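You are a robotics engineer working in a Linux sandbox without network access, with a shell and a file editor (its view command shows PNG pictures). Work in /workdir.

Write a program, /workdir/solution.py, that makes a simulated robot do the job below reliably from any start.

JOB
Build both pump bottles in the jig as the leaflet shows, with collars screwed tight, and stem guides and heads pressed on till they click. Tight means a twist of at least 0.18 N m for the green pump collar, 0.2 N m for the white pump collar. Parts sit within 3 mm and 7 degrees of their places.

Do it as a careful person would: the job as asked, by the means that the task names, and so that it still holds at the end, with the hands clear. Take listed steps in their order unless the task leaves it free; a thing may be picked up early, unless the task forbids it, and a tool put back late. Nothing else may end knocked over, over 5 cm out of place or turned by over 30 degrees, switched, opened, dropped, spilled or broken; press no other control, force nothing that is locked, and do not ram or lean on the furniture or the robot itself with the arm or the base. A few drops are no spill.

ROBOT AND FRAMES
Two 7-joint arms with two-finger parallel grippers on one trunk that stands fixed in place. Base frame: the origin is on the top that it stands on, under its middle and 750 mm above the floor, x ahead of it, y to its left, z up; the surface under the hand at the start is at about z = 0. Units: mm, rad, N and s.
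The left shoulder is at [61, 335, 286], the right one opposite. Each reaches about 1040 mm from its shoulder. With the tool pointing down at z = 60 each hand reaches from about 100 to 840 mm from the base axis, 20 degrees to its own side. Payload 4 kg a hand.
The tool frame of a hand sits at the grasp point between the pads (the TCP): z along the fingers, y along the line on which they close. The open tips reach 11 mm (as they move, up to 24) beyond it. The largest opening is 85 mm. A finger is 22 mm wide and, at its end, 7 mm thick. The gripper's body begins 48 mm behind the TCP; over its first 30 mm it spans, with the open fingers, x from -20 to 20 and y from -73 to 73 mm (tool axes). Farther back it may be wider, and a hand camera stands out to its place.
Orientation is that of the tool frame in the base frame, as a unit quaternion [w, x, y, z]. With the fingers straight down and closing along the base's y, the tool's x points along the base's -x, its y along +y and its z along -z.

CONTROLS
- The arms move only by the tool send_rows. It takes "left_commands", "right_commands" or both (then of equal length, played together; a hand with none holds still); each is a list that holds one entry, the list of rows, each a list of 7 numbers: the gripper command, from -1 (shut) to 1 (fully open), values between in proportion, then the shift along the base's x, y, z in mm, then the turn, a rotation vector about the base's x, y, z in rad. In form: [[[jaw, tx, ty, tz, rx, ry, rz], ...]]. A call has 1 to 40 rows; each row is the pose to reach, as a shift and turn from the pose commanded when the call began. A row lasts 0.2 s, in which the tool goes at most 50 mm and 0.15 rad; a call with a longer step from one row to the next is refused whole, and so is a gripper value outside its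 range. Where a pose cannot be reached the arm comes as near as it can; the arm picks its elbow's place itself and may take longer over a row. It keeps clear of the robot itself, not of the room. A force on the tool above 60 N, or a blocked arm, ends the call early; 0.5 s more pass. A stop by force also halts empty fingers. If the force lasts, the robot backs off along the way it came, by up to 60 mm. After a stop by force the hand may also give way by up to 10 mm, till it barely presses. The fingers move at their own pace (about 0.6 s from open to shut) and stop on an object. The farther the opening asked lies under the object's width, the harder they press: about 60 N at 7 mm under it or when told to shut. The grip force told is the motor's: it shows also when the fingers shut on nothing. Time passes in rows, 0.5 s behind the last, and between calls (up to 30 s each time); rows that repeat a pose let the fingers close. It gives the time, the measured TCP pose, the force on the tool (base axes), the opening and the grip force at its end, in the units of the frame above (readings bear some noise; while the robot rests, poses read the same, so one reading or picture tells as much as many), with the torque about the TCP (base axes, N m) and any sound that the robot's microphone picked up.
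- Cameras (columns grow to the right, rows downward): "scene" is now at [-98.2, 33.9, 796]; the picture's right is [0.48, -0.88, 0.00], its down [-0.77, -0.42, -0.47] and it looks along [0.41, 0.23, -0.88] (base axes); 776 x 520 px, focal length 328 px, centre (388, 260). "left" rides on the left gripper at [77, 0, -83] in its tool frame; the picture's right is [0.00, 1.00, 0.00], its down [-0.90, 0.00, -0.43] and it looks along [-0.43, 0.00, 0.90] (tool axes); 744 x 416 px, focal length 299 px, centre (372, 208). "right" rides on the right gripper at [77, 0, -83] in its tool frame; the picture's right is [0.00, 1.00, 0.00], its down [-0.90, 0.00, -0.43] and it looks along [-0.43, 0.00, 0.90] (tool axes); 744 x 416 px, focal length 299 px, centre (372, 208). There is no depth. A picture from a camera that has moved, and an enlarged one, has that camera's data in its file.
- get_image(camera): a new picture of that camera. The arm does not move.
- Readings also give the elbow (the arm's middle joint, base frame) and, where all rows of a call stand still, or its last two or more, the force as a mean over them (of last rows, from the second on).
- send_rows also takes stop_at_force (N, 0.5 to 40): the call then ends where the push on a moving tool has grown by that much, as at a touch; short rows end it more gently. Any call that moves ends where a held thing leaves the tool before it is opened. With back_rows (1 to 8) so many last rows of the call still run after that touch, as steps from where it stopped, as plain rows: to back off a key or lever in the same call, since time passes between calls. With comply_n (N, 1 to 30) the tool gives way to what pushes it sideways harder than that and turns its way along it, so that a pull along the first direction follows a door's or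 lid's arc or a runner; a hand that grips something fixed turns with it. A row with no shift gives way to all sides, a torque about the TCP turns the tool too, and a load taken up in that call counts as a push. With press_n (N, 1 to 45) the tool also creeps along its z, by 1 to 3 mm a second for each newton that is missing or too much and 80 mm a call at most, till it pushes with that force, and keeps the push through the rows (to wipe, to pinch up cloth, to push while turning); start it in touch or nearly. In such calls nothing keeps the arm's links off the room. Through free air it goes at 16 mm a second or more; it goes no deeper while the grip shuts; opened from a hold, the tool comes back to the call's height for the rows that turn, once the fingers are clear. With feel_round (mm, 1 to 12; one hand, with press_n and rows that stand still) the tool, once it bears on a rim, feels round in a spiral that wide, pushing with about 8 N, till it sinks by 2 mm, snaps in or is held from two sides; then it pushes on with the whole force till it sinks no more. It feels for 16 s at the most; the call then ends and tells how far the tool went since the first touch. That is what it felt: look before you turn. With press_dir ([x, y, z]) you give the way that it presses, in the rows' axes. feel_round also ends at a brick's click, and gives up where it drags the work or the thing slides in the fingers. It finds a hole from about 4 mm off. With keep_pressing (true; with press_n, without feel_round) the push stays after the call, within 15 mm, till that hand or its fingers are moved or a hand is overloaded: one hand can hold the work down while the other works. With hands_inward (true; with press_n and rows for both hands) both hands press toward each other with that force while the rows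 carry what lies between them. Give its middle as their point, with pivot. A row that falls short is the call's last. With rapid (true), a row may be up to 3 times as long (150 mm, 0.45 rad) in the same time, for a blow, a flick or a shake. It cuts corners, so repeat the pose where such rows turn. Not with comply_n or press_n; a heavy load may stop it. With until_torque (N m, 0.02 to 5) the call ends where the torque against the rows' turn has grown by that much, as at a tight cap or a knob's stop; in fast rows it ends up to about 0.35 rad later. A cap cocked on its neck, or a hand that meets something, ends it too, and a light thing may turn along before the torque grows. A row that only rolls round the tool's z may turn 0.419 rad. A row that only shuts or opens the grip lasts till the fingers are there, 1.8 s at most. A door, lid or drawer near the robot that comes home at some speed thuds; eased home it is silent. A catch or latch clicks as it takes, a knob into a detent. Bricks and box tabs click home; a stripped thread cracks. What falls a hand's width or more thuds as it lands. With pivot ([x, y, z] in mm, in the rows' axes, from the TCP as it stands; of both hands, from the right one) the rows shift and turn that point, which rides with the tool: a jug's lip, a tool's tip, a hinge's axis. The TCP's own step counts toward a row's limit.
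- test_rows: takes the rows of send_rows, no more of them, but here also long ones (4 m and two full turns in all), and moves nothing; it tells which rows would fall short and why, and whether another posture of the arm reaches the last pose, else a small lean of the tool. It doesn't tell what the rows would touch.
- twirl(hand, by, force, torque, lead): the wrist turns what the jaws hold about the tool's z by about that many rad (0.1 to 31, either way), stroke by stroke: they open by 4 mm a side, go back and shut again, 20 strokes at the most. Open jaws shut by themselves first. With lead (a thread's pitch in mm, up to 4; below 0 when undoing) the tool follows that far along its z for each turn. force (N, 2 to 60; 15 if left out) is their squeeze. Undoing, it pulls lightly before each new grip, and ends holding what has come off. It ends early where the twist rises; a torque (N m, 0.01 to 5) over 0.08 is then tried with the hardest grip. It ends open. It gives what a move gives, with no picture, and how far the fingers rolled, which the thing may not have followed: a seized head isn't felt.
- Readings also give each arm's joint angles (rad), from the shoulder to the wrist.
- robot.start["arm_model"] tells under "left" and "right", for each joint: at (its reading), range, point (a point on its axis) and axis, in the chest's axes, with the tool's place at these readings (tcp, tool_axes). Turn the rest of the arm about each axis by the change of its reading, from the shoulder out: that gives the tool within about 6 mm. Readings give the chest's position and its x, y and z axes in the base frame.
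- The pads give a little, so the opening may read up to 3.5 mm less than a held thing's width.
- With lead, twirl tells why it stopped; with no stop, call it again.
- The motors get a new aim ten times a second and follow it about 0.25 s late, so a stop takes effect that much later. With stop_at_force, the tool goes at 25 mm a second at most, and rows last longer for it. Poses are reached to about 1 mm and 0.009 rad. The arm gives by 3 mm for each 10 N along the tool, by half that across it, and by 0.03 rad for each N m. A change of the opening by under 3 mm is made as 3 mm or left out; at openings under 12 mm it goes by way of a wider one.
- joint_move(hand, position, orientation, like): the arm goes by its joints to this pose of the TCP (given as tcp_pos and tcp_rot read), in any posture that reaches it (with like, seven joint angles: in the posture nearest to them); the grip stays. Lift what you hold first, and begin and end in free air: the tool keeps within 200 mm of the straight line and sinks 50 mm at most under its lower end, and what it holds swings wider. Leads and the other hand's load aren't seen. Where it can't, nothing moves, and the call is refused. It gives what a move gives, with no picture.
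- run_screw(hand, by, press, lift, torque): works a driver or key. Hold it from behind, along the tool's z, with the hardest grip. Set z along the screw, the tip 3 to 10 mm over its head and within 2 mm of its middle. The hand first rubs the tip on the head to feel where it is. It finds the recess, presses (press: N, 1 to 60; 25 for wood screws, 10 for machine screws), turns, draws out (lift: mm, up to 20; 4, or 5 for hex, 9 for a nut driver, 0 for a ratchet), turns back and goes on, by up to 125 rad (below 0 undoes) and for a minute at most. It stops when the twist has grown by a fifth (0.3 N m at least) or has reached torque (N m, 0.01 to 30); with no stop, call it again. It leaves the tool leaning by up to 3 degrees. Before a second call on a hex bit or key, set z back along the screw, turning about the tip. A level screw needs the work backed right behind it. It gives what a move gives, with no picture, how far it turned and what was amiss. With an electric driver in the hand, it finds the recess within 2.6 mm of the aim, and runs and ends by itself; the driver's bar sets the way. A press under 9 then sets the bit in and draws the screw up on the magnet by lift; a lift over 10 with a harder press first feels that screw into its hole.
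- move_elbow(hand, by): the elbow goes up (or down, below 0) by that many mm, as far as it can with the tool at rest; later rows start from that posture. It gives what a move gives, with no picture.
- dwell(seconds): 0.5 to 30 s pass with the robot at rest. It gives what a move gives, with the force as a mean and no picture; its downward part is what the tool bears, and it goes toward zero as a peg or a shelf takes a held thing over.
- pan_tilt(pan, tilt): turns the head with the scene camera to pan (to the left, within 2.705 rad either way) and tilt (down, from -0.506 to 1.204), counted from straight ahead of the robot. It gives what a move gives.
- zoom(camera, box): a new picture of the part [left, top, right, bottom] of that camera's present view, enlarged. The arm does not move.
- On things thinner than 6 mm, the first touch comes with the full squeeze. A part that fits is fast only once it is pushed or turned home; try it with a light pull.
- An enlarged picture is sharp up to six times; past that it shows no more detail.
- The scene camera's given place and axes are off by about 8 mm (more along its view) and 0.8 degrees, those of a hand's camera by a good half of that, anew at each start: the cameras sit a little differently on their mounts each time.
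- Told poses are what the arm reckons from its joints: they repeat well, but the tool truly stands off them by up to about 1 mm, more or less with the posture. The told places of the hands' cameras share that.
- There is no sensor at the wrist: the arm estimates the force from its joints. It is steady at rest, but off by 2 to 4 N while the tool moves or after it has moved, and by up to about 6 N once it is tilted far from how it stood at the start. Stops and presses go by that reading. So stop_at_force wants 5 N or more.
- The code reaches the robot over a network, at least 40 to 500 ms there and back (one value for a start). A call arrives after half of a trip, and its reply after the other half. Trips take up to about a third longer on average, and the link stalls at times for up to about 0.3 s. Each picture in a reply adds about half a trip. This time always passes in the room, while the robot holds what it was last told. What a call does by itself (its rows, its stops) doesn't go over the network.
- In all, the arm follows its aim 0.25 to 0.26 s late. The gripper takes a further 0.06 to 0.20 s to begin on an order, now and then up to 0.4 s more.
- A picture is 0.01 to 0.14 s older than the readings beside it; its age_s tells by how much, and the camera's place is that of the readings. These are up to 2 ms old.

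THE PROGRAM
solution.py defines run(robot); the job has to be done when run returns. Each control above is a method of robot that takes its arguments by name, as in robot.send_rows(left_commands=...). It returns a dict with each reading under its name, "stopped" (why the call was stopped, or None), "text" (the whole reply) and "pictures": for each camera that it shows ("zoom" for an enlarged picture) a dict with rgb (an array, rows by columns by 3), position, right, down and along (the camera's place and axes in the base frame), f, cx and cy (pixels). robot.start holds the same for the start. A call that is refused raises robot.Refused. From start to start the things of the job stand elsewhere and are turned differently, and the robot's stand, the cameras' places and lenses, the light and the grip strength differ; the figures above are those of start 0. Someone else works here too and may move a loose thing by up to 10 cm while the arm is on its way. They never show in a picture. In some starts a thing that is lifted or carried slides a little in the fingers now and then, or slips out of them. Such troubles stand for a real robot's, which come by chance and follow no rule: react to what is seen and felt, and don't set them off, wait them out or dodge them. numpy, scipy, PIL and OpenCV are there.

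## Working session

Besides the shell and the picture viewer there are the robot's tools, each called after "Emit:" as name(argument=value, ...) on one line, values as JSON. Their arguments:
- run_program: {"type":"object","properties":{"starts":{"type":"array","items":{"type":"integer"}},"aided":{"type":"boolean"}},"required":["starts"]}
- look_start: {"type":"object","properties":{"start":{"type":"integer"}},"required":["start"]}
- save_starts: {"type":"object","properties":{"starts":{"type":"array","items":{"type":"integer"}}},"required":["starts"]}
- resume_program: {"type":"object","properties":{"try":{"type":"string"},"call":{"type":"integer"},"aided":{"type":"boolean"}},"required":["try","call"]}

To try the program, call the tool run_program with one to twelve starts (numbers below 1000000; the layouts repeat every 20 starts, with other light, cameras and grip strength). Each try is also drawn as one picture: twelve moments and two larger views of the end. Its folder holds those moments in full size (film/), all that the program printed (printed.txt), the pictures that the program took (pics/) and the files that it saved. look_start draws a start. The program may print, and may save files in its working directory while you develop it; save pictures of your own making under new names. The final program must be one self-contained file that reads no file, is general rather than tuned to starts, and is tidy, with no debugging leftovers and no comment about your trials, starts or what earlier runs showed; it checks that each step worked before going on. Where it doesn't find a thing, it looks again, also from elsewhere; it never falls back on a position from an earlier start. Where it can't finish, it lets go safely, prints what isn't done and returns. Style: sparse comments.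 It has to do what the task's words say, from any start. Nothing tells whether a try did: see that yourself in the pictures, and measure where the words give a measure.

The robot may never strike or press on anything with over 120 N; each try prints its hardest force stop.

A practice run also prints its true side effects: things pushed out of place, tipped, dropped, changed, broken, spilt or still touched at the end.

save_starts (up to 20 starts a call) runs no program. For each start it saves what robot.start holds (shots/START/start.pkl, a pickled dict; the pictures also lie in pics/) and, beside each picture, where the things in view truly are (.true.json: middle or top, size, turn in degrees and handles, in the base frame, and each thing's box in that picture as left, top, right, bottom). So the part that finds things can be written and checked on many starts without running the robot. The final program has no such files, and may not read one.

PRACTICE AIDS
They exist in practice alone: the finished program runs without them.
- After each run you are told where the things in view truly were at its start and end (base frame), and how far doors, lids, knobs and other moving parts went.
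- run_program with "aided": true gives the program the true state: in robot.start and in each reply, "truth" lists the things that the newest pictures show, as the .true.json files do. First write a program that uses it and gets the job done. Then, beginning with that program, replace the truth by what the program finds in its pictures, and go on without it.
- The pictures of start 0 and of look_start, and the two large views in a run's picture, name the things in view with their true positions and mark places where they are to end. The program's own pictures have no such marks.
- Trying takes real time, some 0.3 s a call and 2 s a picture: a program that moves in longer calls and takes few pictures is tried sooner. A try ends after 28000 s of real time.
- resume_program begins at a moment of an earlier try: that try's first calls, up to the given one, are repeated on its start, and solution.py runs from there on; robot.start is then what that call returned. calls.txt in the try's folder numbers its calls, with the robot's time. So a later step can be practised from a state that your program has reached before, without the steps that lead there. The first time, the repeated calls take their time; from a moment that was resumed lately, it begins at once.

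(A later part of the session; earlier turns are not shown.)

```bash
cd /workdir && cat src/e_arm.py src/f_plan.py
```

```text
# ---------------------------------------------------------------- one arm and its camera

CAMERA_PLACE = vec(76.5, 0, -83)
TOOL_DOWN = np.diag([-1., 1., -1.])
PARKED = vec(0, -.42, 0, 1.35, 0, .95, 0)
SWIVELS = 0., -.45, .45
ALL_ROUND = np.arange(16) * np.pi / 8


class Arm:
    """One hand; p and R are the pose that it is commanded to."""

    def __init__(self, robot, side, readings):
        self.robot, self.side, self.readings = robot, side, readings
        self.opening, self.failed = self.gap, []
        self.held, self.hold, self.grip_height = None, None, 0.
        self.resync()
        picture = robot.start['pictures'][side]
        self.mount = self.R.T @ View(picture).axes
        self.lens = picture['f'], vec(picture['cx'], picture['cy'])
        self.correction, self.cast = np.zeros(6), np.zeros(3)
        self.first_view, self.first_gap = self.view(picture), self.gap

    @property
    def gap(self):
        return float(self.read('finger_gap'))

    def read(self, name):
        return np.array(self.readings[f'{self.side}_{name}'], float)

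    def joints(self):
        return self.read('joint angles') * JOINT_SIGNS[self.side]

    def measured(self):
        return self.read('tcp_pos'), Rotation.from_quat(np.roll(self.read('tcp_rot'), -1)).as_matrix()

    def resync(self):
        self.p, self.R = self.measured()

    def call(self, control, **arguments):
        reply = getattr(self.robot, control)(**arguments)
        self.readings.update(reply)
        return reply

    def rows(self, steps, **options):
        """Sends rows of shift and turn; returns the reply."""
        jaw = float(np.clip(self.opening / 42.5 - 1, -1, 1))
        reply = self.call('send_rows', **{self.side + '_commands': [[[jaw, *map(float, s)] for s in steps]]}, **options)
        if reply['stopped'] or 'press_n' in options:
            self.resync()
        else:
            self.p, self.R = self.p + steps[-1][:3], turn(steps[-1][3:]) @ self.R
        return reply

    def line(self, p, R=None, step=40., **options):
        """Goes straight to a pose; returns why it stopped short, if it did."""
        change = np.r_[p - self.p, np.zeros(3) if R is None else rotvec(R @ self.R.T)]
        count = int(np.clip(np.ceil(max(norm(change[:3]) / step, norm(change[3:]) / .12)), 1, 39))
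        return self.rows(np.outer(np.minimum(np.arange(1, count + 2) / count, 1), change), **options)['stopped']

    def move(self, p, R=None):
        """Goes straight through free air."""
        stopped = self.line(p, R, 30.)
        if stopped or norm(self.read('tcp_pos') - p) > 6:
            self.resync()
            raise Trouble(f"the {self.side} hand did not get through ({stopped or 'it fell short'})")

    def touch(self, p, step):
        """Goes straight on, slowly, till it meets something; returns whether it did."""
        start, R, way = self.p, self.R, unit(p - self.p)
        if not self.line(p, step=step, stop_at_force=7):
            return False
        self.p, self.R = start + way * ((self.p - start) @ way), R
        return True

    def wobble(self, point):
        """Presses lightly while the tool rocks round a point."""
        turns, lever = np.r_[.06 * heading(np.arange(9) * np.pi / 3), np.zeros((2, 3))], point - self.p
        self.rows(np.c_[lever - turn(turns) @ lever, turns], press_n=6, press_dir=[0, 0, -1])

    def grip(self, opening):
        self.opening = opening
        self.rows(np.zeros((2, 6)))

    def ease(self):
        """Rises till the hand bears on nothing."""
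        for _ in range(5):
            push = self.read('ft_force')[2]
            if push < 4:
                break
            self.line(self.p + .3 * push * UP)

    def clasp(self, part, hold):
        """Shuts the fingers on a part, which squares it between them."""
        self.grip(hold.width - 8.5 if hold is BOTTLE.heel else 0)
        p, R = self.measured()
        held = part.carried(-R.T @ p, R.T)
        squared = rotvec(swing(held.R[:, 2], unit(held.R[:, 2] * vec(1, 0, 1))))
        self.held, self.hold = moved(held, np.r_[0, -held.middle()[1], 0, squared]), hold
        self.grip_height = self.grasp()[0][2]
        note('   gap', self.gap, self.read('grasp_force'), held.middle())  #dbg

    def holds(self):
        return self.held is not None and abs(self.gap - self.hold.width) < 3.5

    def holding(self):
        """The held part where it is now."""
        if not self.holds():
            raise Trouble(f'the {self.held} is not between the fingers')
        return self.held.carried(*self.measured())

    def grasp(self):
        """The tool's place and axes in the held part's frame."""
        return -self.held.R.T @ self.held.foot, self.held.R.T

    def pose_for(self, foot, axes):
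        """The tool's pose that gives the held part this foot and these axes; a round part keeps its roll."""
        R = axes @ self.held.R.T if self.held.kind is HEAD else swing(self.R @ self.held.R[:, 2], axes[:, 2]) @ self.R
        return foot - R @ self.held.foot, R

    def release(self):
        """Lets go of the held part and returns it."""
        self.ease()
        part, self.held = self.holding(), None
        self.grip(self.hold.width + 10)
        return part

    def jump(self, p, R, u):
        """Goes by the joints, to the posture nearest to u."""
        quaternion = np.roll(Rotation.from_matrix(R).as_quat(), 1)
        reply = self.call('joint_move', hand=self.side, position=p.tolist(), orientation=quaternion.tolist(),
                          like=(u * JOINT_SIGNS[self.side]).tolist())
        self.p, self.R = p, R
        if reply['stopped']:
            self.resync()
            raise Trouble(f"the {self.side} arm was stopped on its way ({reply['stopped']})")

    def look(self, X):
        """An enlarged picture that takes in the points X."""
        f, middle = self.lens
        q = (X - self.p - self.R @ CAMERA_PLACE) @ self.R @ self.mount
        uv = np.clip(q[:, :2] / np.maximum(q[:, 2:], 1) * f + middle, 0, 2 * middle)
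        half = middle * np.clip((np.ptp(uv, axis=0) / 2 / middle).max(), 1 / 6, 1)
        centre = np.clip((uv.min(0) + uv.max(0)) / 2, half, 2 * middle - half)
        reply = self.call('zoom', camera=self.side, box=np.r_[centre - half, centre + half].tolist())
        return self.view(reply['pictures']['zoom'])

    def view(self, picture):
        view = View(picture, cast=self.cast)
        p, R = self.read('tcp_pos'), view.axes @ self.mount.T
        view.hand, view.told = (p, R), (p + R @ CAMERA_PLACE, view.axes)
        view.screens = finger_boxes(p, R, self.gap)
        view.correct(self.correction)
        view.index = len(self.robot.log) - 1  #dbg
        return view

    def spheres(self, p, R, elbow, wrist, gap, load=None):
        """The hand, the arm and a load as spheres, for each pose."""
        hand, radii = hand_spheres(gap)
        if load:
            hand, radii = (np.concatenate(pair) for pair in zip((hand, radii), load.spheres()))
        links, link_radii = arm_spheres(self.side, elbow, wrist)
        return np.concatenate([p[..., None, :] + hand @ R.swapaxes(-1, -2), links], -2), np.r_[radii, link_radii]

    def solids(self):
        wrist = self.p - HAND * self.R[:, 2]
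        X, radii = self.spheres(self.p, self.R, self.read('elbow'), wrist, self.gap, self.held)
        return [ball(x, r + 10) for x, r in zip(X, radii)] + [ball(self.p, self.gap / 2 + 25)]

    def postures(self, p, R, gap, solids, swivels=SWIVELS):
        """For each swivel and pose: joint angles, the margin to the arm's limits and the room round hand and arm."""
        results = []
        for swivel in swivels:
            u, margin = inverse(self.side, p, R, swivel)
            room = np.full(len(p), -1.)
            ok = margin > 0
            if ok.any():
                room[ok] = clearance(*self.spheres(*forward(self.side, u[ok]), gap), solids)
            results.append((u, margin, room))
        return [np.array(column) for column in zip(*results)]

    def all_paths(self, stops, R, gap, solids, swivels=SWIVELS):
        """For each swivel and each straight path through stops (count, n, 3): the postures along it, and its cost."""
        stops = np.concatenate([stops[:1]] + [[(a + b) / 2, b] for a, b in zip(stops, stops[1:])])
        shape = len(swivels), *stops.shape[:2]
        u, margin, room = self.postures(stops.reshape(-1, 3), np.tile(R, (len(stops), 1, 1)), gap, solids, swivels)
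        u, margin, room = u.reshape(*shape, 7), margin.reshape(shape).min(1), room.reshape(shape).min(1)
        return u, (awkwardness(u).max(1) + .5 * np.abs(swivels)[:, None] + np.maximum(20 - margin, 0) / 10 + tightness(room)
                   + 99 * ((margin < 2) | (abs(np.diff(u, axis=1)).max((1, 3)) > .9)))

    def paths(self, stops, R, gap, solids):
        """The best first posture for each path, and its cost."""
        u, cost = self.all_paths(stops, R, gap, solids)
        return u[cost.argmin(0), 0, np.arange(len(R))], cost.min(0)

    def room_on_way(self, stops, solids):
        """By how much the swings through these postures are roomier than they need be."""
        u = np.concatenate([a + np.linspace(0, 1, 25)[:, None] * (b - a) for a, b in zip(stops, stops[1:])])
        p, R, elbow, wrist = forward(self.side, u)
        tips = p[:, None] + finger_points(self.gap) @ R.swapaxes(-1, -2)
        room = np.minimum(clearance(*self.spheres(p, R, elbow, wrist, self.gap, self.held), solids),
                          clearance(tips, 5, solids))
        return room.min() - min(14, room[0] - 2, max(room[-1], -6) - 2)

    def routes(self, start, end, solids):
        """The free ways between two postures, as lists of postures to pass; the direct one first."""
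        def toward_park(u, share):
            return u + share * (np.r_[PARKED[:6], u[6]] - u)
        middle = (start + end) / 2
        detours = np.random.default_rng(0).normal(size=(150, 7)) * np.outer(np.linspace(.05, .5, 150), [1, 1, 0, 1, 0, 1, 0])
        ways = [[]] + [[u] for u in middle + detours if .4 < u[3] < 2.4 and abs(u[5]) < 1.9]
        ways += [[toward_park(start, share), toward_park(end, share)] for share in (.15, .3, .6)] + [[toward_park(middle, 1)]]
        narrow = []
        for way in ways:
            room = self.room_on_way([start, *way, end], solids)
            if room >= 0:
                yield way
            elif room > -10:
                narrow.append((room, way))
        yield from (way for _, way in sorted(narrow, key=lambda pair: -pair[0]))

    def travel(self, p, R, u, solids):
        """Goes by the joints to a pose; returns False if there is no way."""
        for _ in range(3):
            start = self.joints()
            for way in islice(self.routes(start, u, solids), 12):
                try:
                    for via in way:
                        self.jump(*forward(self.side, via)[:2], via)
                    self.jump(p, R, u)
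                    return True
                except self.robot.Refused as refusal:
                    note('refused', refusal)  #dbg
                    if abs(self.joints() - start).max() > .01:
                        break
            else:
                break
        return False

    def parked(self):
        return abs(self.joints() - PARKED)[:6].max() < .2

    def park(self, solids):
        u = np.r_[PARKED[:6], np.clip(self.joints()[6], -2, 2)]
        if self.parked() or self.travel(*forward(self.side, u)[:2], u, solids):
            return
        self.line(self.p + 80 * UP * (self.p[2] < 400))
        if not self.travel(*forward(self.side, u)[:2], u, solids):
            raise Trouble(f'the {self.side} arm cannot get out of the way')

    def vantage(self, target, distance, side, rolls, solids, slants=(2, 15, 28, 40)):
        """Brings the camera to look at a target from about the given side (a unit vector), with about one of the rolls."""
        azimuths = np.arange(12 if any(slants) else 1) * np.pi / 6
        azimuth, slant, roll = grid(azimuths, np.radians(slants), ALL_ROUND).reshape(-1, 3).T
        out = heading(azimuth) * np.sin(slant)[:, None] + UP * np.cos(slant)[:, None]
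        R = swing(UP, out) @ about(2, roll) @ np.diag([1., -1., -1.]) @ about(0, -.22) @ self.mount.T
        p = target + distance * out - R @ (CAMERA_PLACE + self.mount @ self.correction[:3])
        u, margin, room = self.postures(p, R, self.gap, solids)
        cost = (3 * norm(out - side) + abs(wrap(np.subtract.outer(roll, rolls))).min(1) + .15 * abs(u - self.joints()).max(-1)
                + awkwardness(u) + .3 * np.abs(SWIVELS)[:, None] + 99 * ((margin < 12) | (room < 15)))
        for k, i in zip(*cheapest(cost, 30)):
            if self.travel(p[i], R[i], u[k, i], solids):
                return
        raise Trouble(f'the {self.side} camera cannot get a view')
# ---------------------------------------------------------------- choosing how to take a part and how to put it in

HOVER, SHOVE, APART, MEETING = 55., 95., 100., vec(350, 0, 370)
LYING, LEANING = (-np.pi / 2, np.pi / 2), (-2.4, -2, -1.2, -.8, -.4, .4, .8, 1.2, 2, 2.4, np.pi)


@dataclass
class Placing:
    cost: float
    start: tuple        # the pose and posture from which the hand first looks at the place
    foot: np.ndarray    # where the part is put, and its axes there
    axes: np.ndarray


@dataclass
class Plan:
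    cost: float
    arm: Arm
    part: Part
    hold: Hold
    grip: tuple         # the tool's place and axes in the part's frame
    opening: float
    start: tuple        # the pose and posture from which the hand first looks at the part


def ball_grips(slants):
    """A ball can also be taken by a corner of the pads."""
    spin, slant, aside = grid(np.arange(24) * np.pi / 12, slants, [0, -7, 7]).reshape(-1, 3).T
    R = about(2, spin) @ TOOL_DOWN @ about(1, slant)
    p = (BALL.hold.levels[0] + 5) * UP - (tip_reach(BALL.width) - 5) * R[:, :, 2] + aside[:, None] * R[:, :, 0]
    return p, R, 1 + 3 * abs(slant) + abs(aside) / 5


def grips(part, hold, slants):
    """Tool places and axes in a part's frame, and the cost of each."""
    slants, by_heel = sorted({sign * slant for slant in slants for sign in (-1, 1)}), hold is part.kind.heel
    if part.kind is BALL:
        return ball_grips(slants)
    axes = (part.flipped() if by_heel else part).R
    across = np.cross(UP, axes[:, 2]) if lean(axes[:, 2]) > .05 else vec(0, 1, 0)
    spins = [0, np.pi] if hold is HEAD.hold else np.arctan2(*(across @ axes)[1::-1]) + np.arange(24) * np.pi / 12
    spin, slant, rank, depth = grid(spins, slants, range(len(hold.levels)), [1.5, 3, 5]).reshape(-1, 4).T
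    cos, sin = np.cos(slant) + 1e-9, abs(np.sin(slant)) + 1e-9
    height = np.take(hold.levels, rank.astype(int)) + depth * cos + PAD_HALF * sin - 5 * (cos + sin - 1)
    above = np.minimum(hold.top - height, PAD_HALF / sin)
    touch = above + np.minimum(depth / cos, PAD_HALF / sin)
    R = about(2, spin) @ TOOL_DOWN @ about(1, slant)
    p = height[:, None] * UP - (tip_reach(hold.width) - depth)[:, None] * R[:, :, 2]
    tilt = lean(-(axes @ R)[:, :, 2])
    cost = 1.5 * abs(slant) + .7 * tilt + .3 * rank + np.maximum(12 - touch, 0) / 10 + np.maximum(4 - depth - above * cos, 0) / 2
    useful = (touch > 5) & (tilt < 1.15) & ((slant != 0) | (depth == 3))
    if by_heel:
        p, R, cost = part.kind.height * UP + p @ about(0, np.pi), about(0, np.pi) @ R, cost + tilt - 1.5 * abs(slant)
        useful &= R[:, 2, 0] < .3       # the camera must leave the part's top to the other hand
    return p[useful], R[useful], cost[useful]


def finger_room(p, R, gaps, solids):
    """The least room round the fingers, at these openings and on their way in."""
    tips = np.concatenate([finger_points(gap) for gap in gaps] + [finger_points(gaps[0]) - 25 * UP])
    return clearance(p[:, None] + tips @ R.swapaxes(1, 2), 0, solids, 8.)


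def tried_before(arm, R):
    """The cost of tool axes like those with which the arm has just failed."""
    return sum(2 * ((R * tried).sum((1, 2)) > 2.7) for tried in arm.failed)


def outlook(p, R, lowest, ceiling, back):
    """A pose over p where what hangs lowest under the tool clears the ceiling, drawn back so that the camera looks down."""
    p = p - back * unit(R[..., 0] * vec(1, 1, 0))
    return p + np.maximum(ceiling - lowest - p[..., 2], 0)[..., None] * UP


def lowest(R, points):
    return (R[..., 2, :] @ points.T).min(-1)


def rest_height(kind, p, R):
    """How far down a part can be brought by a tool at p with axes R in its frame."""
    if kind not in (BALL, SPRING, PISTON):
        return kind.rest
    return max(kind.rest, MOUTH + 1.5 - p[2] - lowest(R, finger_points(kind.width)))


def into_pump(kind, axis, spout_axes):
    """A goal: for any grip, the feet and axes with which a part may end in a pump, and their costs."""
    slants = (0, -.2, .2) if kind is BALL else (0,)
    turns = np.concatenate([about(2, np.arange(24) * np.pi / 12) @ about(1, slant) for slant in slants])
    turns = spout_axes[None] if kind is HEAD else turns
    return lambda grip: (np.tile(vec(*axis, rest_height(kind, *grip)), (len(turns), 1)), turns, 3 * lean(turns[:, :, 2]))


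def onto_table(kind, spots, costs, slants=None):
    """A goal: on one of these spots, at one of the slants; without any, upright if the part can stand, or else lying."""
    slants = slants or (LYING if kind is CHAMBER else (0,))
    spot, slant, roll = grid(range(len(spots)), slants, np.arange(12) * np.pi / 6).reshape(-1, 3).T
    spot = spot.astype(int)

    def goal(grip):
        turns = about(2, roll) @ about(1, slant) @ about(2, np.arctan2(grip[1][0, 1], grip[1][1, 1]))
        feet = spots[spot] - turns[:, :, 2] * vec(1, 1, 0) * kind.height / 2 - lowest(turns, np.concatenate(kind.pieces))[:, None] * UP
        tips = (feet + turns @ grip[0])[:, 2] + lowest(turns @ grip[1], finger_points(kind.width))
        drop = np.maximum(.5 - tips, 0)
        return feet + drop[:, None] * UP, turns, costs[spot] + 2 * drop + 99 * (drop > 8)
    return goal


def held_out(taker):
    """A goal: in mid-air, with the top toward the other arm."""
    azimuth, rise = grid(np.sign(SHOULDER[taker.side][1]) * vec(1, 1.57, 2.15), [-.6, 0, .6, 1.2]).reshape(-1, 2).T
    axes = heading(azimuth) * np.cos(rise)[:, None] + np.outer(np.sin(rise), UP)
    turns = (swing(UP, axes)[:, None] @ about(2, np.arange(12) * np.pi / 6)).reshape(-1, 3, 3)
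    return lambda grip: (MEETING - turns @ grip[0] - 40 * turns[:, :, 2], turns, np.zeros(len(turns)))


def placing(arm, kind, grip, goal, ceiling, solids, posture):
    """The best way to bring a part so gripped to a goal, coming from this posture; None if there is none."""
    feet, turns, cost = goal(grip)
    p, R = feet + turns @ grip[0], turns @ grip[1]
    below = lowest(R, (np.concatenate(kind.pieces) - grip[0]) @ grip[1])
    first = outlook(p, R, below, ceiling, 45)
    u, reach = arm.paths(np.stack([first, outlook(p, R, below, ceiling - 12, 0), p]), R, kind.width + 10, solids)
    cost = cost + reach + .15 * abs(u - posture).max(1)
    for j in cheapest(cost, 1)[0]:
        return Placing(cost[j], (first[j], R[j], u[j]), feet[j], turns[j])


def plans(arm, part, hold, slants, goal, ceiling, solids, at_goal):
    """Some of the arm's best ways to take a part so that it can be brought to a goal."""
    grip_p, grip_R, cost = grips(part, hold, slants)
    p, R = part.foot + grip_p @ part.R.T, part.R @ grip_R
    openings = hold.width + vec(13, 7, 4.2)
    room = np.array([finger_room(p, R, [gap, hold.width], solids) for gap in openings])
    squeeze = vec(0, .4, 1.5)[:, None] + np.maximum(5 - room, 0) / 3 + np.maximum(1.8 - room, 0) + 2 * np.maximum(.5 - room, 0)
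    cost, narrow = cost + squeeze.min(0) + tried_before(arm, R), squeeze.argmin(0)
    free = np.flatnonzero(room.max(0) > -.6)
    if not len(free):
        return
    hover = p - HOVER * R[:, :, 2]
    first = outlook(hover, R, lowest(R, finger_points(openings[0])), ceiling, 80)
    lifted = p + (ceiling - part.lowest()) * UP
    u, reach = arm.paths(np.stack([first, hover, p, lifted])[:, free], R[free], openings[0], solids)
    cost = cost[free] + reach + .15 * abs(u - arm.joints()).max(1)
    found = 0
    for k in cheapest(cost, 300)[0]:
        i = free[k]
        onward = placing(arm, part.kind, (grip_p[i], grip_R[i]), goal, ceiling, at_goal, u[k])
        if onward:
            yield Plan(cost[k] + onward.cost, arm, part, hold, (grip_p[i], grip_R[i]), openings[narrow[i]], (first[i], R[i], u[k]))
            found += 1
            if found == 10:
                return


def handovers(giver, taker, goal, ceiling, solids, at_goal):
    """Ways to pass a part on toward a goal: the cost, where the giver offers it, where the taker starts, and its grip."""
    kind, grasp = giver.held.kind, giver.grasp()
    feet, turns, _ = held_out(taker)(grasp)

    def side_of(arm, grip, gap):
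        p, R = feet + turns @ grip[0], turns @ grip[1]
        (u,), (cost,) = arm.all_paths(np.stack([p - APART * R[:, :, 2], p]), R, gap, solids, [0.])
        return p, R, u, cost, arm.spheres(*forward(arm.side, u[-1]), gap)
    offer_p, offer_R, offer_u, offer_cost, (centres, sizes) = side_of(giver, grasp, giver.gap)
    for slant in kind.hold.slants[:4]:
        grip_p, grip_R, grip_cost = grips(Part(kind, giver.held.colour), kind.hold, [slant])
        room = finger_room(grip_p, grip_R, [kind.width + 13, kind.width], finger_boxes(*grasp, giver.gap))
        grip_cost = grip_cost + np.maximum(6 - room, 0) / 2 + 99 * (room < .5)
        for i in cheapest(grip_cost, 6)[0]:
            grip = grip_p[i], grip_R[i]
            p, R, u, cost, (X, radii) = side_of(taker, grip, kind.width + 13)
            cost = cost + offer_cost + tightness((norm(X[:, :, None] - centres[:, None]) - radii[:, None] - sizes).min((1, 2)) - 10)
            for j in cheapest(cost, 1)[0]:
                onward = placing(taker, kind, grip, goal, ceiling, at_goal, u[-1, j])
                yield (grip_cost[i] + cost[j] + (onward.cost if onward else 20), (offer_p[j], offer_R[j], offer_u[-1, j]),
                       (p[j] - APART * R[j, :, 2], R[j], u[0, j]), grip)


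def level_rolls(slants, count):
    """Tool axes with the fingers level, by slant and then clockwise all round."""
    slant, roll = grid(slants, np.arange(count) * -2 * np.pi / count).reshape(-1, 2).T
    return about(2, roll) @ about(1, slant) @ TOOL_DOWN


def shoves(arm, part, ceiling, solids):
    """The arm's best way, if any, to push a part into the open with the back of a finger."""
    R = level_rolls([0, -.4, .4, -.8, .8], 24)
    way, X = R[:, :, 1], part.points()
    p = part.middle() + (((X - part.middle()) @ way.T).min(0) - 19)[:, None] * way - tip_reach(0) * R[:, :, 2]
    p[:, 2] = part.lowest() + 2 - lowest(R, finger_points(0))
    steps = np.linspace(0, SHOVE, 12)[:, None, None] * way
    room = np.min([finger_room(p + step, R, [0], solids) for step in steps], 0)
    lane = clearance(X[::8] + steps[:, :, None] + UP, 0, solids).min(0)
    open_ground = clearance(X[::8] + steps[-1, :, None], 0, solids[1:], 40.)
    first = outlook(p, R, lowest(R, finger_points(0)), ceiling, 0)
    u, cost = arm.paths(np.stack([first, p, p + steps[-1]]), R, 0, solids)
    cost += 2 * lean(-R[:, :, 2]) + (40 - open_ground) / 10 + 99 * ((room < 1) | (lane < -1.5)) + tried_before(arm, R)
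    for j in cheapest(cost, 1)[0]:
        yield cost[j], arm, part, (first[j], R[j], u[j]), p[j]


# ---------------------------------------------------------------- choosing how to screw a collar on

COLLAR_GAP, PITCH, ROLLS = 40., 4., 32


def wrench_place(axis, foot, R):
    """Where the tool is when it has these axes and grips a collar with its foot at that height."""
    return vec(*axis, foot + 9) - (tip_reach(COLLAR.width) - 6) * R[..., 2]


def descents(arm, p, R, gap, ceiling, solids):
    """Ways straight down to these poses: where they start, and for each swivel their postures and costs."""
    first = outlook(p, R, lowest(R, finger_points(gap)), ceiling - 6, 0)
    u, cost = arm.all_paths(np.stack([first, p]), R, gap, solids, np.linspace(-.9, .9, 7))
    room = finger_room(p, R, [gap], solids)
    return first, u, cost + 99 * (room < 2) + (8 - room) / 6 + tried_before(arm, R)


def wary(radii):
    """The robot wants more room between its two elbows than their size asks for."""
    return radii + 6 * (radii > 55)


def screwings(holder, turner, axis, ceiling, solids):
    """Pairs of a hold on a bottle's body and a stroke on its collar, with their costs."""
    hold_R = level_rolls(np.outer([-1, 1], [.75, .83, .92, 1.05]).ravel(), 72)
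    turn_R = level_rolls([0, -.2, .2, -.4, .4, -.6, .6], ROLLS)
    hold_p = vec(*axis, 58) - 9 * hold_R[:, :, 2]
    hold_first, hold_u, hold_cost = descents(holder, hold_p, hold_R, 85, ceiling, solids)
    turn_first, turn_u, turn_cost = descents(turner, wrench_place(axis, COLLAR.seat, turn_R), turn_R, COLLAR_GAP, ceiling, solids)
    turn_cost = turn_cost + 2 * lean(-turn_R[:, :, 2])
    free = turn_cost < 99
    p, R, elbow, wrist = forward(turner.side, turn_u.swapaxes(1, 2)[free])
    X, radii = turner.spheres(p, R, elbow, wrist, COLLAR_GAP)
    tips = p[..., None, :] + finger_points(COLLAR_GAP)[::3] @ R.swapaxes(-1, -2)
    X, radii = np.concatenate([X, tips], -2), np.r_[wary(radii), np.zeros(tips.shape[-2])]
    steps = np.arange(2, 8)
    for k, i in zip(*cheapest(hold_cost + 99 * (not free.any()), 150)):
        centres, sizes = holder.spheres(*forward(holder.side, hold_u[k, -1, i]), 60)
        room = ((cdist(X.reshape(-1, 3), centres) - wary(sizes)).min(1).reshape(X.shape[:-1]) - radii).min((1, 2))
        cost = turn_cost.copy()
        cost[free] += 1.3 * tightness(room)
        cost = cost.reshape(len(cost), -1, ROLLS)
        worst = np.maximum.accumulate([np.roll(cost, -n, -1) for n in range(steps[-1] + 1)])[steps]
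        worst = worst.reshape(len(steps), *free.shape) + 8 / steps[:, None, None]
        for n, m, j in zip(*cheapest(worst, 1)):
            yield (hold_cost[k, i] + worst[n, m, j], holder, (hold_first[i], hold_R[i], hold_u[k, 0, i]), hold_p[i],
                   (turn_first[j], turn_R[j], turn_u[m, 0, j]), steps[n] * 2 * np.pi / ROLLS)
```

```bash
cd /workdir && cat src/g_room.py
```

```text
# ---------------------------------------------------------------- finding the way round the work

COLOURS = ('blue', 'green'), ('brown', 'white')
SMALL_PARTS, TALL_PARTS, PATCH = vec(70, -195, 0), vec(60, 175, 0), vec(150, 125)
PEGS = (-100, 5.5, 14), (-60, 4.2, 19), (-20, 8, 19), (100, 4, 19)


class Pump:
    """A socket of the jig and what has been put into it."""

    def __init__(self, glass, trim, socket):
        self.glass, self.trim = glass, trim
        self.parts = {SOCKET: Part(SOCKET, glass, socket.copy())}
        self.axis = socket[:2].copy()
        self.turned, self.twist, self.tight = 0., 0., False

    def model(self, kind):
        colours = {BOTTLE: self.glass, CHAMBER: 'cream', PISTON: 'cream', BALL: 'steel', SPRING: 'steel'}
        return Part(kind, colours.get(kind, self.trim), bare=CHAMBER_BARE * (kind is CHAMBER))

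    def fitted(self, kind, axes):
        """The part as it looks when it has just been put in."""
        foot = vec(*self.axis, kind.rest if kind is COLLAR else kind.seat)
        return Part(kind, self.model(kind).colour, foot, axes, {CHAMBER: CHAMBER_BARE, PISTON: 32.}.get(kind, 0.))

    def shift(self, shift):
        self.axis = self.axis + shift[:2]
        for part in self.parts.values():
            part.foot = part.foot + shift


class Bench:
    """Both arms, and what is known of the things round them."""

    def __init__(self, robot):
        self.robot, self.readings = robot, dict(robot.start)
        self.arms = [Arm(robot, side, self.readings) for side in SHOULDER]
        self.left, self.right = self.arms
        self.fixed = [block((-300, -1200, -200), (1200, 1200, 0)), Rod(vec(0, 0, 0), vec(0, 0, 130), 65),
                      Rod(vec(0, 0, 0), vec(-40, 0, 850), 45)]
        self.fixed += [Rod(s * vec(1, 1, 0), s + 30 * UP, 58) for s in SHOULDER.values()]
        self.fittings, self.loose, self.pumps, self.pedestals = {}, [], [], []
        self.last_seen, self.fallen, self.vacated = {}, set(), []
        self.jig_doubted = False

    def other(self, arm):
        return self.arms[arm is self.left]

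    def known(self):
        return self.loose + [part for pump in self.pumps for part in pump.parts.values() if part.kind is not SOCKET]

    def ceiling(self):
        """The height over which things are carried."""
        return max([141] + [part.points()[:, 2].max() for part in self.known()]) + 18

    def solids(self, arm=None, without=()):
        things = self.fixed + [s for group in self.fittings.values() for s in group]
        things += [s for part in self.known() if part not in without for s in part.solids()]
        return things + (self.other(arm).solids() if arm else [])

    def make_way(self, arm):
        self.other(arm).park(self.solids(self.other(arm)))

    def set_jig(self, sockets):
        self.sockets, self.jig = sockets, sockets.mean(0) * vec(1, 1, 0)
        along = unit(sockets[0] - sockets[1])
        self.jig_axes = np.stack([np.cross(along, UP), along, UP], 1)
        self.spout_axes = self.jig_axes @ about(2, np.pi / 2)
        self.fittings['jig'] = [Box(self.jig + UP * JIG_TOP / 2, self.jig_axes, (50.5, 90.5, JIG_TOP / 2))]

    def find_jig(self):
        """Finds the jig, the wall and the leaflet roughly, with the head's camera."""
        view = View(self.robot.start['pictures']['scene'])
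        pan, tilt = self.readings['head pan, tilt']
        for turned in (0, .35, -.35, None):
            sockets = find_rings(view, vec(300, 100, 0), 500, 2.)
            if sockets is not None:
                break
            if turned is None:
                raise Trouble('the jig is not to be seen')
            if not turned:
                for arm in self.arms:
                    arm.park(self.solids(arm))
            self.robot.pan_tilt(pan=pan + turned, tilt=tilt)
            view = View(self.robot.get_image(camera='scene')['pictures']['scene'])
        self.set_jig(sockets)
        self.borders = [(point - self.jig, inward) for _, point, inward in room_borders(view, self.jig)]
        self.fence()
        self.fittings['parts board'] = [block(self.jig + vec(-200, -400, 0), self.jig + vec(300, -90, 70))]
        self.fittings['rack'] = [block(self.jig + vec(-130, 90, 0), self.jig + vec(300, 400, 145))]

    def fence(self):
        """Keeps the arms off the wall, the leaflet and the unexplored side of the table."""
        (wall, into_wall), (leaflet, into_leaflet) = self.borders
        axes = np.stack([into_wall, np.cross(UP, into_wall), UP], 1)
        self.fittings['wall'] = [Box(self.jig + wall + 195 * into_wall, axes, (200, 1500, 1500))]
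        axes = np.stack([into_leaflet, np.cross(UP, into_leaflet), UP], 1) @ about(1, .38)
        self.fittings['leaflet'] = [Box(self.jig + leaflet + axes @ vec(292, 0, 0), axes, (300, 900, 310))]
        self.fittings['clutter'] = [block((170, -1100, 0), (1100, self.jig[1] - 430, 270))]

    def calibrate(self, arm):
        """Fits the camera's mounting and the jig's place to views of the two rings."""
        self.make_way(arm)
        views, edges = [], []
        roll = np.pi / 2 if arm is self.left else -np.pi / 2
        for way, shift in ((1, -115), (1, 55), (-1, 55), (-1, -115), (0, -80), (0, 30), (2, -30)):
            arm.vantage(self.jig + vec(0, shift, JIG_TOP), 235, UP, [way * roll], self.solids(arm))
            view = arm.look(self.jig + grid([-65, 65], [-105, 105], [JIG_TOP]).reshape(-1, 3) @ self.jig_axes.T)
            rough = find_rings(view, self.jig, 140, 1.)
            note('cal', arm.side, arm.p, arm.joints(), rough is not None)  #dbg
            if rough is None:
                continue
            views.append(view)
            edges.append([ring_edge(view, centre) for centre in rough])
            if len(views) >= 4:
                arm.first_view.correct(fit_rings(views[-4:], edges[-4:], rough)[1])
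                sockets, correction, misfit = fit_rings(views[-4:], edges[-4:], rough, more=pad_misfit(arm.first_view, arm.first_gap))
                if misfit < .5 and abs(correction).max() < 25:
                    self.set_jig(sockets)
                    bare = sockets.mean(0) + grid([-44, -40, 40, 44], [-6, 0, 6], [0]).reshape(-1, 3) @ self.jig_axes.T
                    arm.correction = correction
                    arm.cast = np.median([tones(view.rectified(bare)) for view in views], (0, 1)) * vec(0, 1, 1)
                    note('fit', sockets[:, :2].ravel(), correction, arm.cast, round(misfit, 3))  #dbg
                    return
        raise Trouble(f'the {arm.side} camera does not see the jig well')

    def follow_jig(self, arm):
        """Where there is doubt, looks whether the jig has been moved; what stands in it goes along."""
        if not self.jig_doubted:
            return
        self.jig_doubted = False
        self.make_way(arm)
        arm.vantage(self.jig + JIG_TOP * UP, 380, UP, ALL_ROUND[::4], self.solids(arm))
        view = arm.look(self.jig + grid([-200, 200], [-200, 200], [JIG_TOP]).reshape(-1, 3))
        rough = find_rings(view, self.jig, 230, 1.)
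        if rough is not None:
            sockets, _, misfit = fit_rings([view], [[ring_edge(view, centre) for centre in rough]], rough, arm.correction)
            note('jig', sockets - self.sockets, misfit)  #dbg
            if misfit < .8 and norm(sockets - self.sockets).max() > 2:
                for pump, shift in zip(self.pumps, sockets - self.sockets):
                    pump.shift(shift)
                self.set_jig(sockets)

    def views_of(self, arm, centre, half):
        """Pictures of a level patch from four sides."""
        self.make_way(arm)
        corners, views = centre + grid([-half[0], half[0]], [-half[1], half[1]], [0]).reshape(-1, 3), []
        for azimuth in np.radians([-45, 45, 135, -135]):
            arm.vantage(centre, max(2.6 * half[1], 230) + centre[2] / 2, unit(UP + .55 * heading(azimuth)), [0, np.pi], self.solids(arm))
            views.append(develop(arm.look(corners), centre))
        return views

    def find_board(self, views, centre):
        """Finds the parts board by its outline; the balls are looked for on its pedestals."""
        span = np.arange(-250, 250, 1.)
        X = grid(centre[0] + span, centre[1] + span, [BOARD_TOP])[:, :, 0]
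        mask = (hull(views, 'not wood', X) > .6) & (clearance(X[..., None, :], 0, self.fittings['jig'] + self.fittings['leaflet']) > 5)
        mask = cv2.morphologyEx(np.uint8(mask), cv2.MORPH_OPEN, cv2.getStructuringElement(cv2.MORPH_ELLIPSE, (81, 81)))
        for contour in cv2.findContours(mask, cv2.RETR_EXTERNAL, cv2.CHAIN_APPROX_NONE)[0]:
            corners = cv2.boxPoints(cv2.minAreaRect(contour))[:, ::-1] + X[0, 0, :2]
            short, long = sorted(np.diff(corners[:3], axis=0), key=norm)
            note('board', corners.mean(0), norm(long), norm(short), np.degrees(np.arctan2(long[1], long[0])))  #dbg
            if abs(norm(long) - 244) < 12 and abs(norm(short) - 124) < 12:
                middle, axes = vec(*corners.mean(0), 0), about(2, wrap(2 * np.arctan2(long[1], long[0])) / 2)
                places = {x: [middle + axes @ vec(x, y, 0) for y in (-35, 25)] for x, _, _ in PEGS}
                self.fittings['parts board'] = [Box(middle, axes, (122, 62, BOARD_TOP))]
                self.fittings['pegs'] = [Rod(foot, foot + top * UP, radius) for x, radius, top in PEGS for foot in places[x]]
                self.pedestals = [foot + BALL_FOOT * UP for foot in places[PEGS[0][0]]]
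                return

    def find_rack(self):
        """Places the rack by the chambers that hang in it."""
        feet = [part.foot * vec(1, 1, 0) for part in self.loose if part.kind is CHAMBER and lean(part.R[:, 2]) < .2]
        if len(feet) == 2 and abs(norm(feet[0] - feet[1]) - 70) < 4:
            along, middle = unit(feet[0] - feet[1]), (feet[0] + feet[1]) / 2
            axes = np.stack([np.cross(along, UP), along, UP], 1)
            self.fittings['rack'] = [Box(middle + (RACK_TOP - 3) * UP, axes, (30, 70, 3))]
            self.fittings['rack posts'] = [Box(middle + axes @ vec(0, y, 62), axes, (28, 6, 62)) for y in (-62, 62)]
        elif feet and 'rack posts' not in self.fittings:
            self.fittings['rack'] = [Rod(foot, foot + RACK_TOP * UP, 45) for foot in feet]

    def screens(self, without=()):
        boxes = self.fittings['jig'] + (self.fittings['rack'] if 'rack posts' in self.fittings else [])
        return boxes + [box for part in self.known() if part not in without for box in part.screens()]

    def missing(self, *kinds):
        """Models of the parts of these kinds whose place is not known."""
        models = [pump.model(kind) for pump in self.pumps for kind in ORDER]
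        for part in self.known() + [arm.held for arm in self.arms if arm.held]:
            models.remove(next(model for model in models if str(model) == str(part)))
        return [model for model in models if model.kind in kinds]

    def at_place(self, part):
        return [other for other in self.loose if norm(other.middle() - part.middle()) < 5]

    def forget(self, part):
        """Notes that a loose part is no longer at its place."""
        self.loose = [other for other in self.loose if other not in self.at_place(part)]
        self.last_seen[part.kind] = part.middle()
        self.vacated.append(part)

    def suspicion(self, part):
        """How often such a part has been found gone from this place."""
        return sum(other.kind is part.kind and norm(other.middle() - part.middle()) < 8 for other in self.vacated)

    def survey(self, centre, kinds, tumbled=False):
        """Looks over a patch of the table for the missing parts of some kinds, and for those that have left it."""
        tall = tumbled or BOTTLE in kinds or CHAMBER in kinds
        arm = self.left if centre[1] > self.jig[1] - 60 else self.right
        views = self.views_of(arm, vec(*centre[:2], 70 if tall else 15), PATCH)
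        for part in self.loose:
            screens = self.screens([part])
            if (abs(part.middle() - centre)[:2] < PATCH).all() and (support(part, views, screens)[1] > 15).sum() > 2:
                if rating(refined(part, views, screens), views, screens) < .3 and part.kind is not BALL:
                    note('gone', part, part.foot)  #dbg
                    self.forget(part)
                    kinds = [*kinds, part.kind]
        if self.missing(BALL) and BALL in kinds:
            self.find_board(views, centre)
            self.find_balls(views)
        low, high = vec(*centre[:2] - PATCH - 45, 1), vec(*centre[:2] + PATCH + 45, 200 if tumbled else 146 if tall else 64)
        for group in ([CHAMBER], [kind for kind in ORDER if kind not in (CHAMBER, BALL)]):
            solids = self.fixed + [solid for name in ('jig', 'wall', 'leaflet') for solid in self.fittings[name]]
            solids += [solid for part in self.known() for solid in part.solids()]
            found = search(self.missing(*set(group) & set(kinds)), views, low, high, solids, self.screens(), tumbled)
            self.admit([part for part in found if self.borne(part, solids)])
            self.find_rack()
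        if tumbled and self.missing(BALL) and BALL in kinds:
            self.find_strays(views, centre)

    def borne(self, part, solids):
        """Whether a part so placed would neither stick in something nor float."""
        X = part.points()
        stuck = min(clearance(X, 0, solids), part.lowest()) < -3.5
        return not stuck and (part.lowest() < CHAMBER_FOOT + 3 or clearance(X, 0, self.solids()) < 3)

    def admit(self, found):
        """Takes the likeliest of the parts found for the missing ones."""
        for part in found:
            part.score -= .15 * self.suspicion(part)
        self.found = found  #dbg
        for part in sorted(found, key=lambda part: -part.score + .3 * (part.kind is SPRING)):
            wanted = str(part) in map(str, self.missing(part.kind))
            if wanted and part.score > .45 and not any(overlap(part, other) or overlap(other, part) for other in self.loose):
                note('found', part, part.foot, part.R[:, 2], round(part.score, 2))  #dbg
                self.loose.append(part)

    def find_balls(self, views):
        screens = self.screens()
        for part in [refined(Part(BALL, 'steel', foot), views, screens) for foot in self.pedestals]:
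            note('ball', part.foot, rating(part, views, screens))  #dbg
            likely = rating(part, views, screens) >= .25 * self.suspicion(part)
            if self.missing(BALL) and likely and not any(overlap(part, other) for other in self.loose):
                self.loose.append(part)

    def find_strays(self, views, centre):
        """Looks for balls that have rolled over the table, the board or the jig."""
        X = vec(*centre[:2], BALL.height / 2) + grid(*[np.arange(-half, half, 1.5) for half in PATCH + 60], [0]).reshape(-1, 3)
        for name, top in (('parts board', BOARD_TOP), ('jig', JIG_TOP)):
            X[clearance(X[:, None], 0, self.fittings[name]) < 0] += top * UP
        X = X[clearance(X[:, None], 0, self.solids()) > 2.5]
        scores, found = ball_scores(views, X, self.screens()), []
        for _ in range(5):
            near = norm(X - X[scores.argmax()]) < 10
            middle = np.average(X[near], 0, np.maximum(scores[near] - .8 * scores.max(), 1e-9))
            found.append(Part(BALL, 'steel', middle - BALL.height / 2 * UP))
            found[-1].score, scores[near] = 1.8 * min(scores.max(), .5), 0
        note('strays', [(part.foot, round(part.score, 2)) for part in found])  #dbg
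        self.admit(found)

    def hunt(self, kind, patches=8):
        """Looks for the missing parts of a kind, where one was last seen and then farther round."""
        usual, opposite = self.jig + ([TALL_PARTS, SMALL_PARTS] if kind in (BOTTLE, CHAMBER) else [SMALL_PARTS, TALL_PARTS])
        centres = [self.last_seen.get(kind, usual), usual, self.jig + vec(30, 0, 0)]
        centres += [usual + shift for shift in (vec(-130, 0, 0), vec(130, 0, 0), (usual - self.jig) * vec(0, .6, 0))]
        centres += [opposite, self.jig + vec(-130, 60, 0)]
        for k, centre in enumerate(centres[:patches]):
            if self.missing(kind):
                try:
                    self.survey(centre, [kind], k > 0 or kind in self.fallen)
                except Trouble as trouble:
                    print(trouble)

    def free_spots(self, near):
        """A few bare places on the table with room round them and away from the pumps, and their costs."""
        X = self.jig + grid(np.arange(-80, 201, 20), np.arange(-340, 100, 20), [0]).reshape(-1, 3)
        room = clearance(X[:, None] + 3 * UP, 0, self.solids()[1:], 70.)
        apart = np.min([norm(X[:, :2] - pump.axis) for pump in self.pumps], 0)
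        cost = (70 - room) / 10 + np.maximum(150 - apart, 0) / 20 + norm((X - near)[:, :2]) / 150 + 99 * (room < 35)
        chosen = []
        for i in cheapest(cost, 200)[0]:
            if len(chosen) < 4 and all(norm(X[i] - X[k]) > 70 for k in chosen):
                chosen.append(i)
        return X[chosen], cost[chosen]

    def explore(self):
        self.find_jig()
        self.calibrate(self.right)
        self.pumps = [Pump(glass, trim, socket) for (glass, trim), socket in zip(COLOURS, self.sockets)]
        self.survey(self.jig + SMALL_PARTS, ORDER[2:])
        self.calibrate(self.left)
        self.survey(self.jig + TALL_PARTS, ORDER[:2])
```

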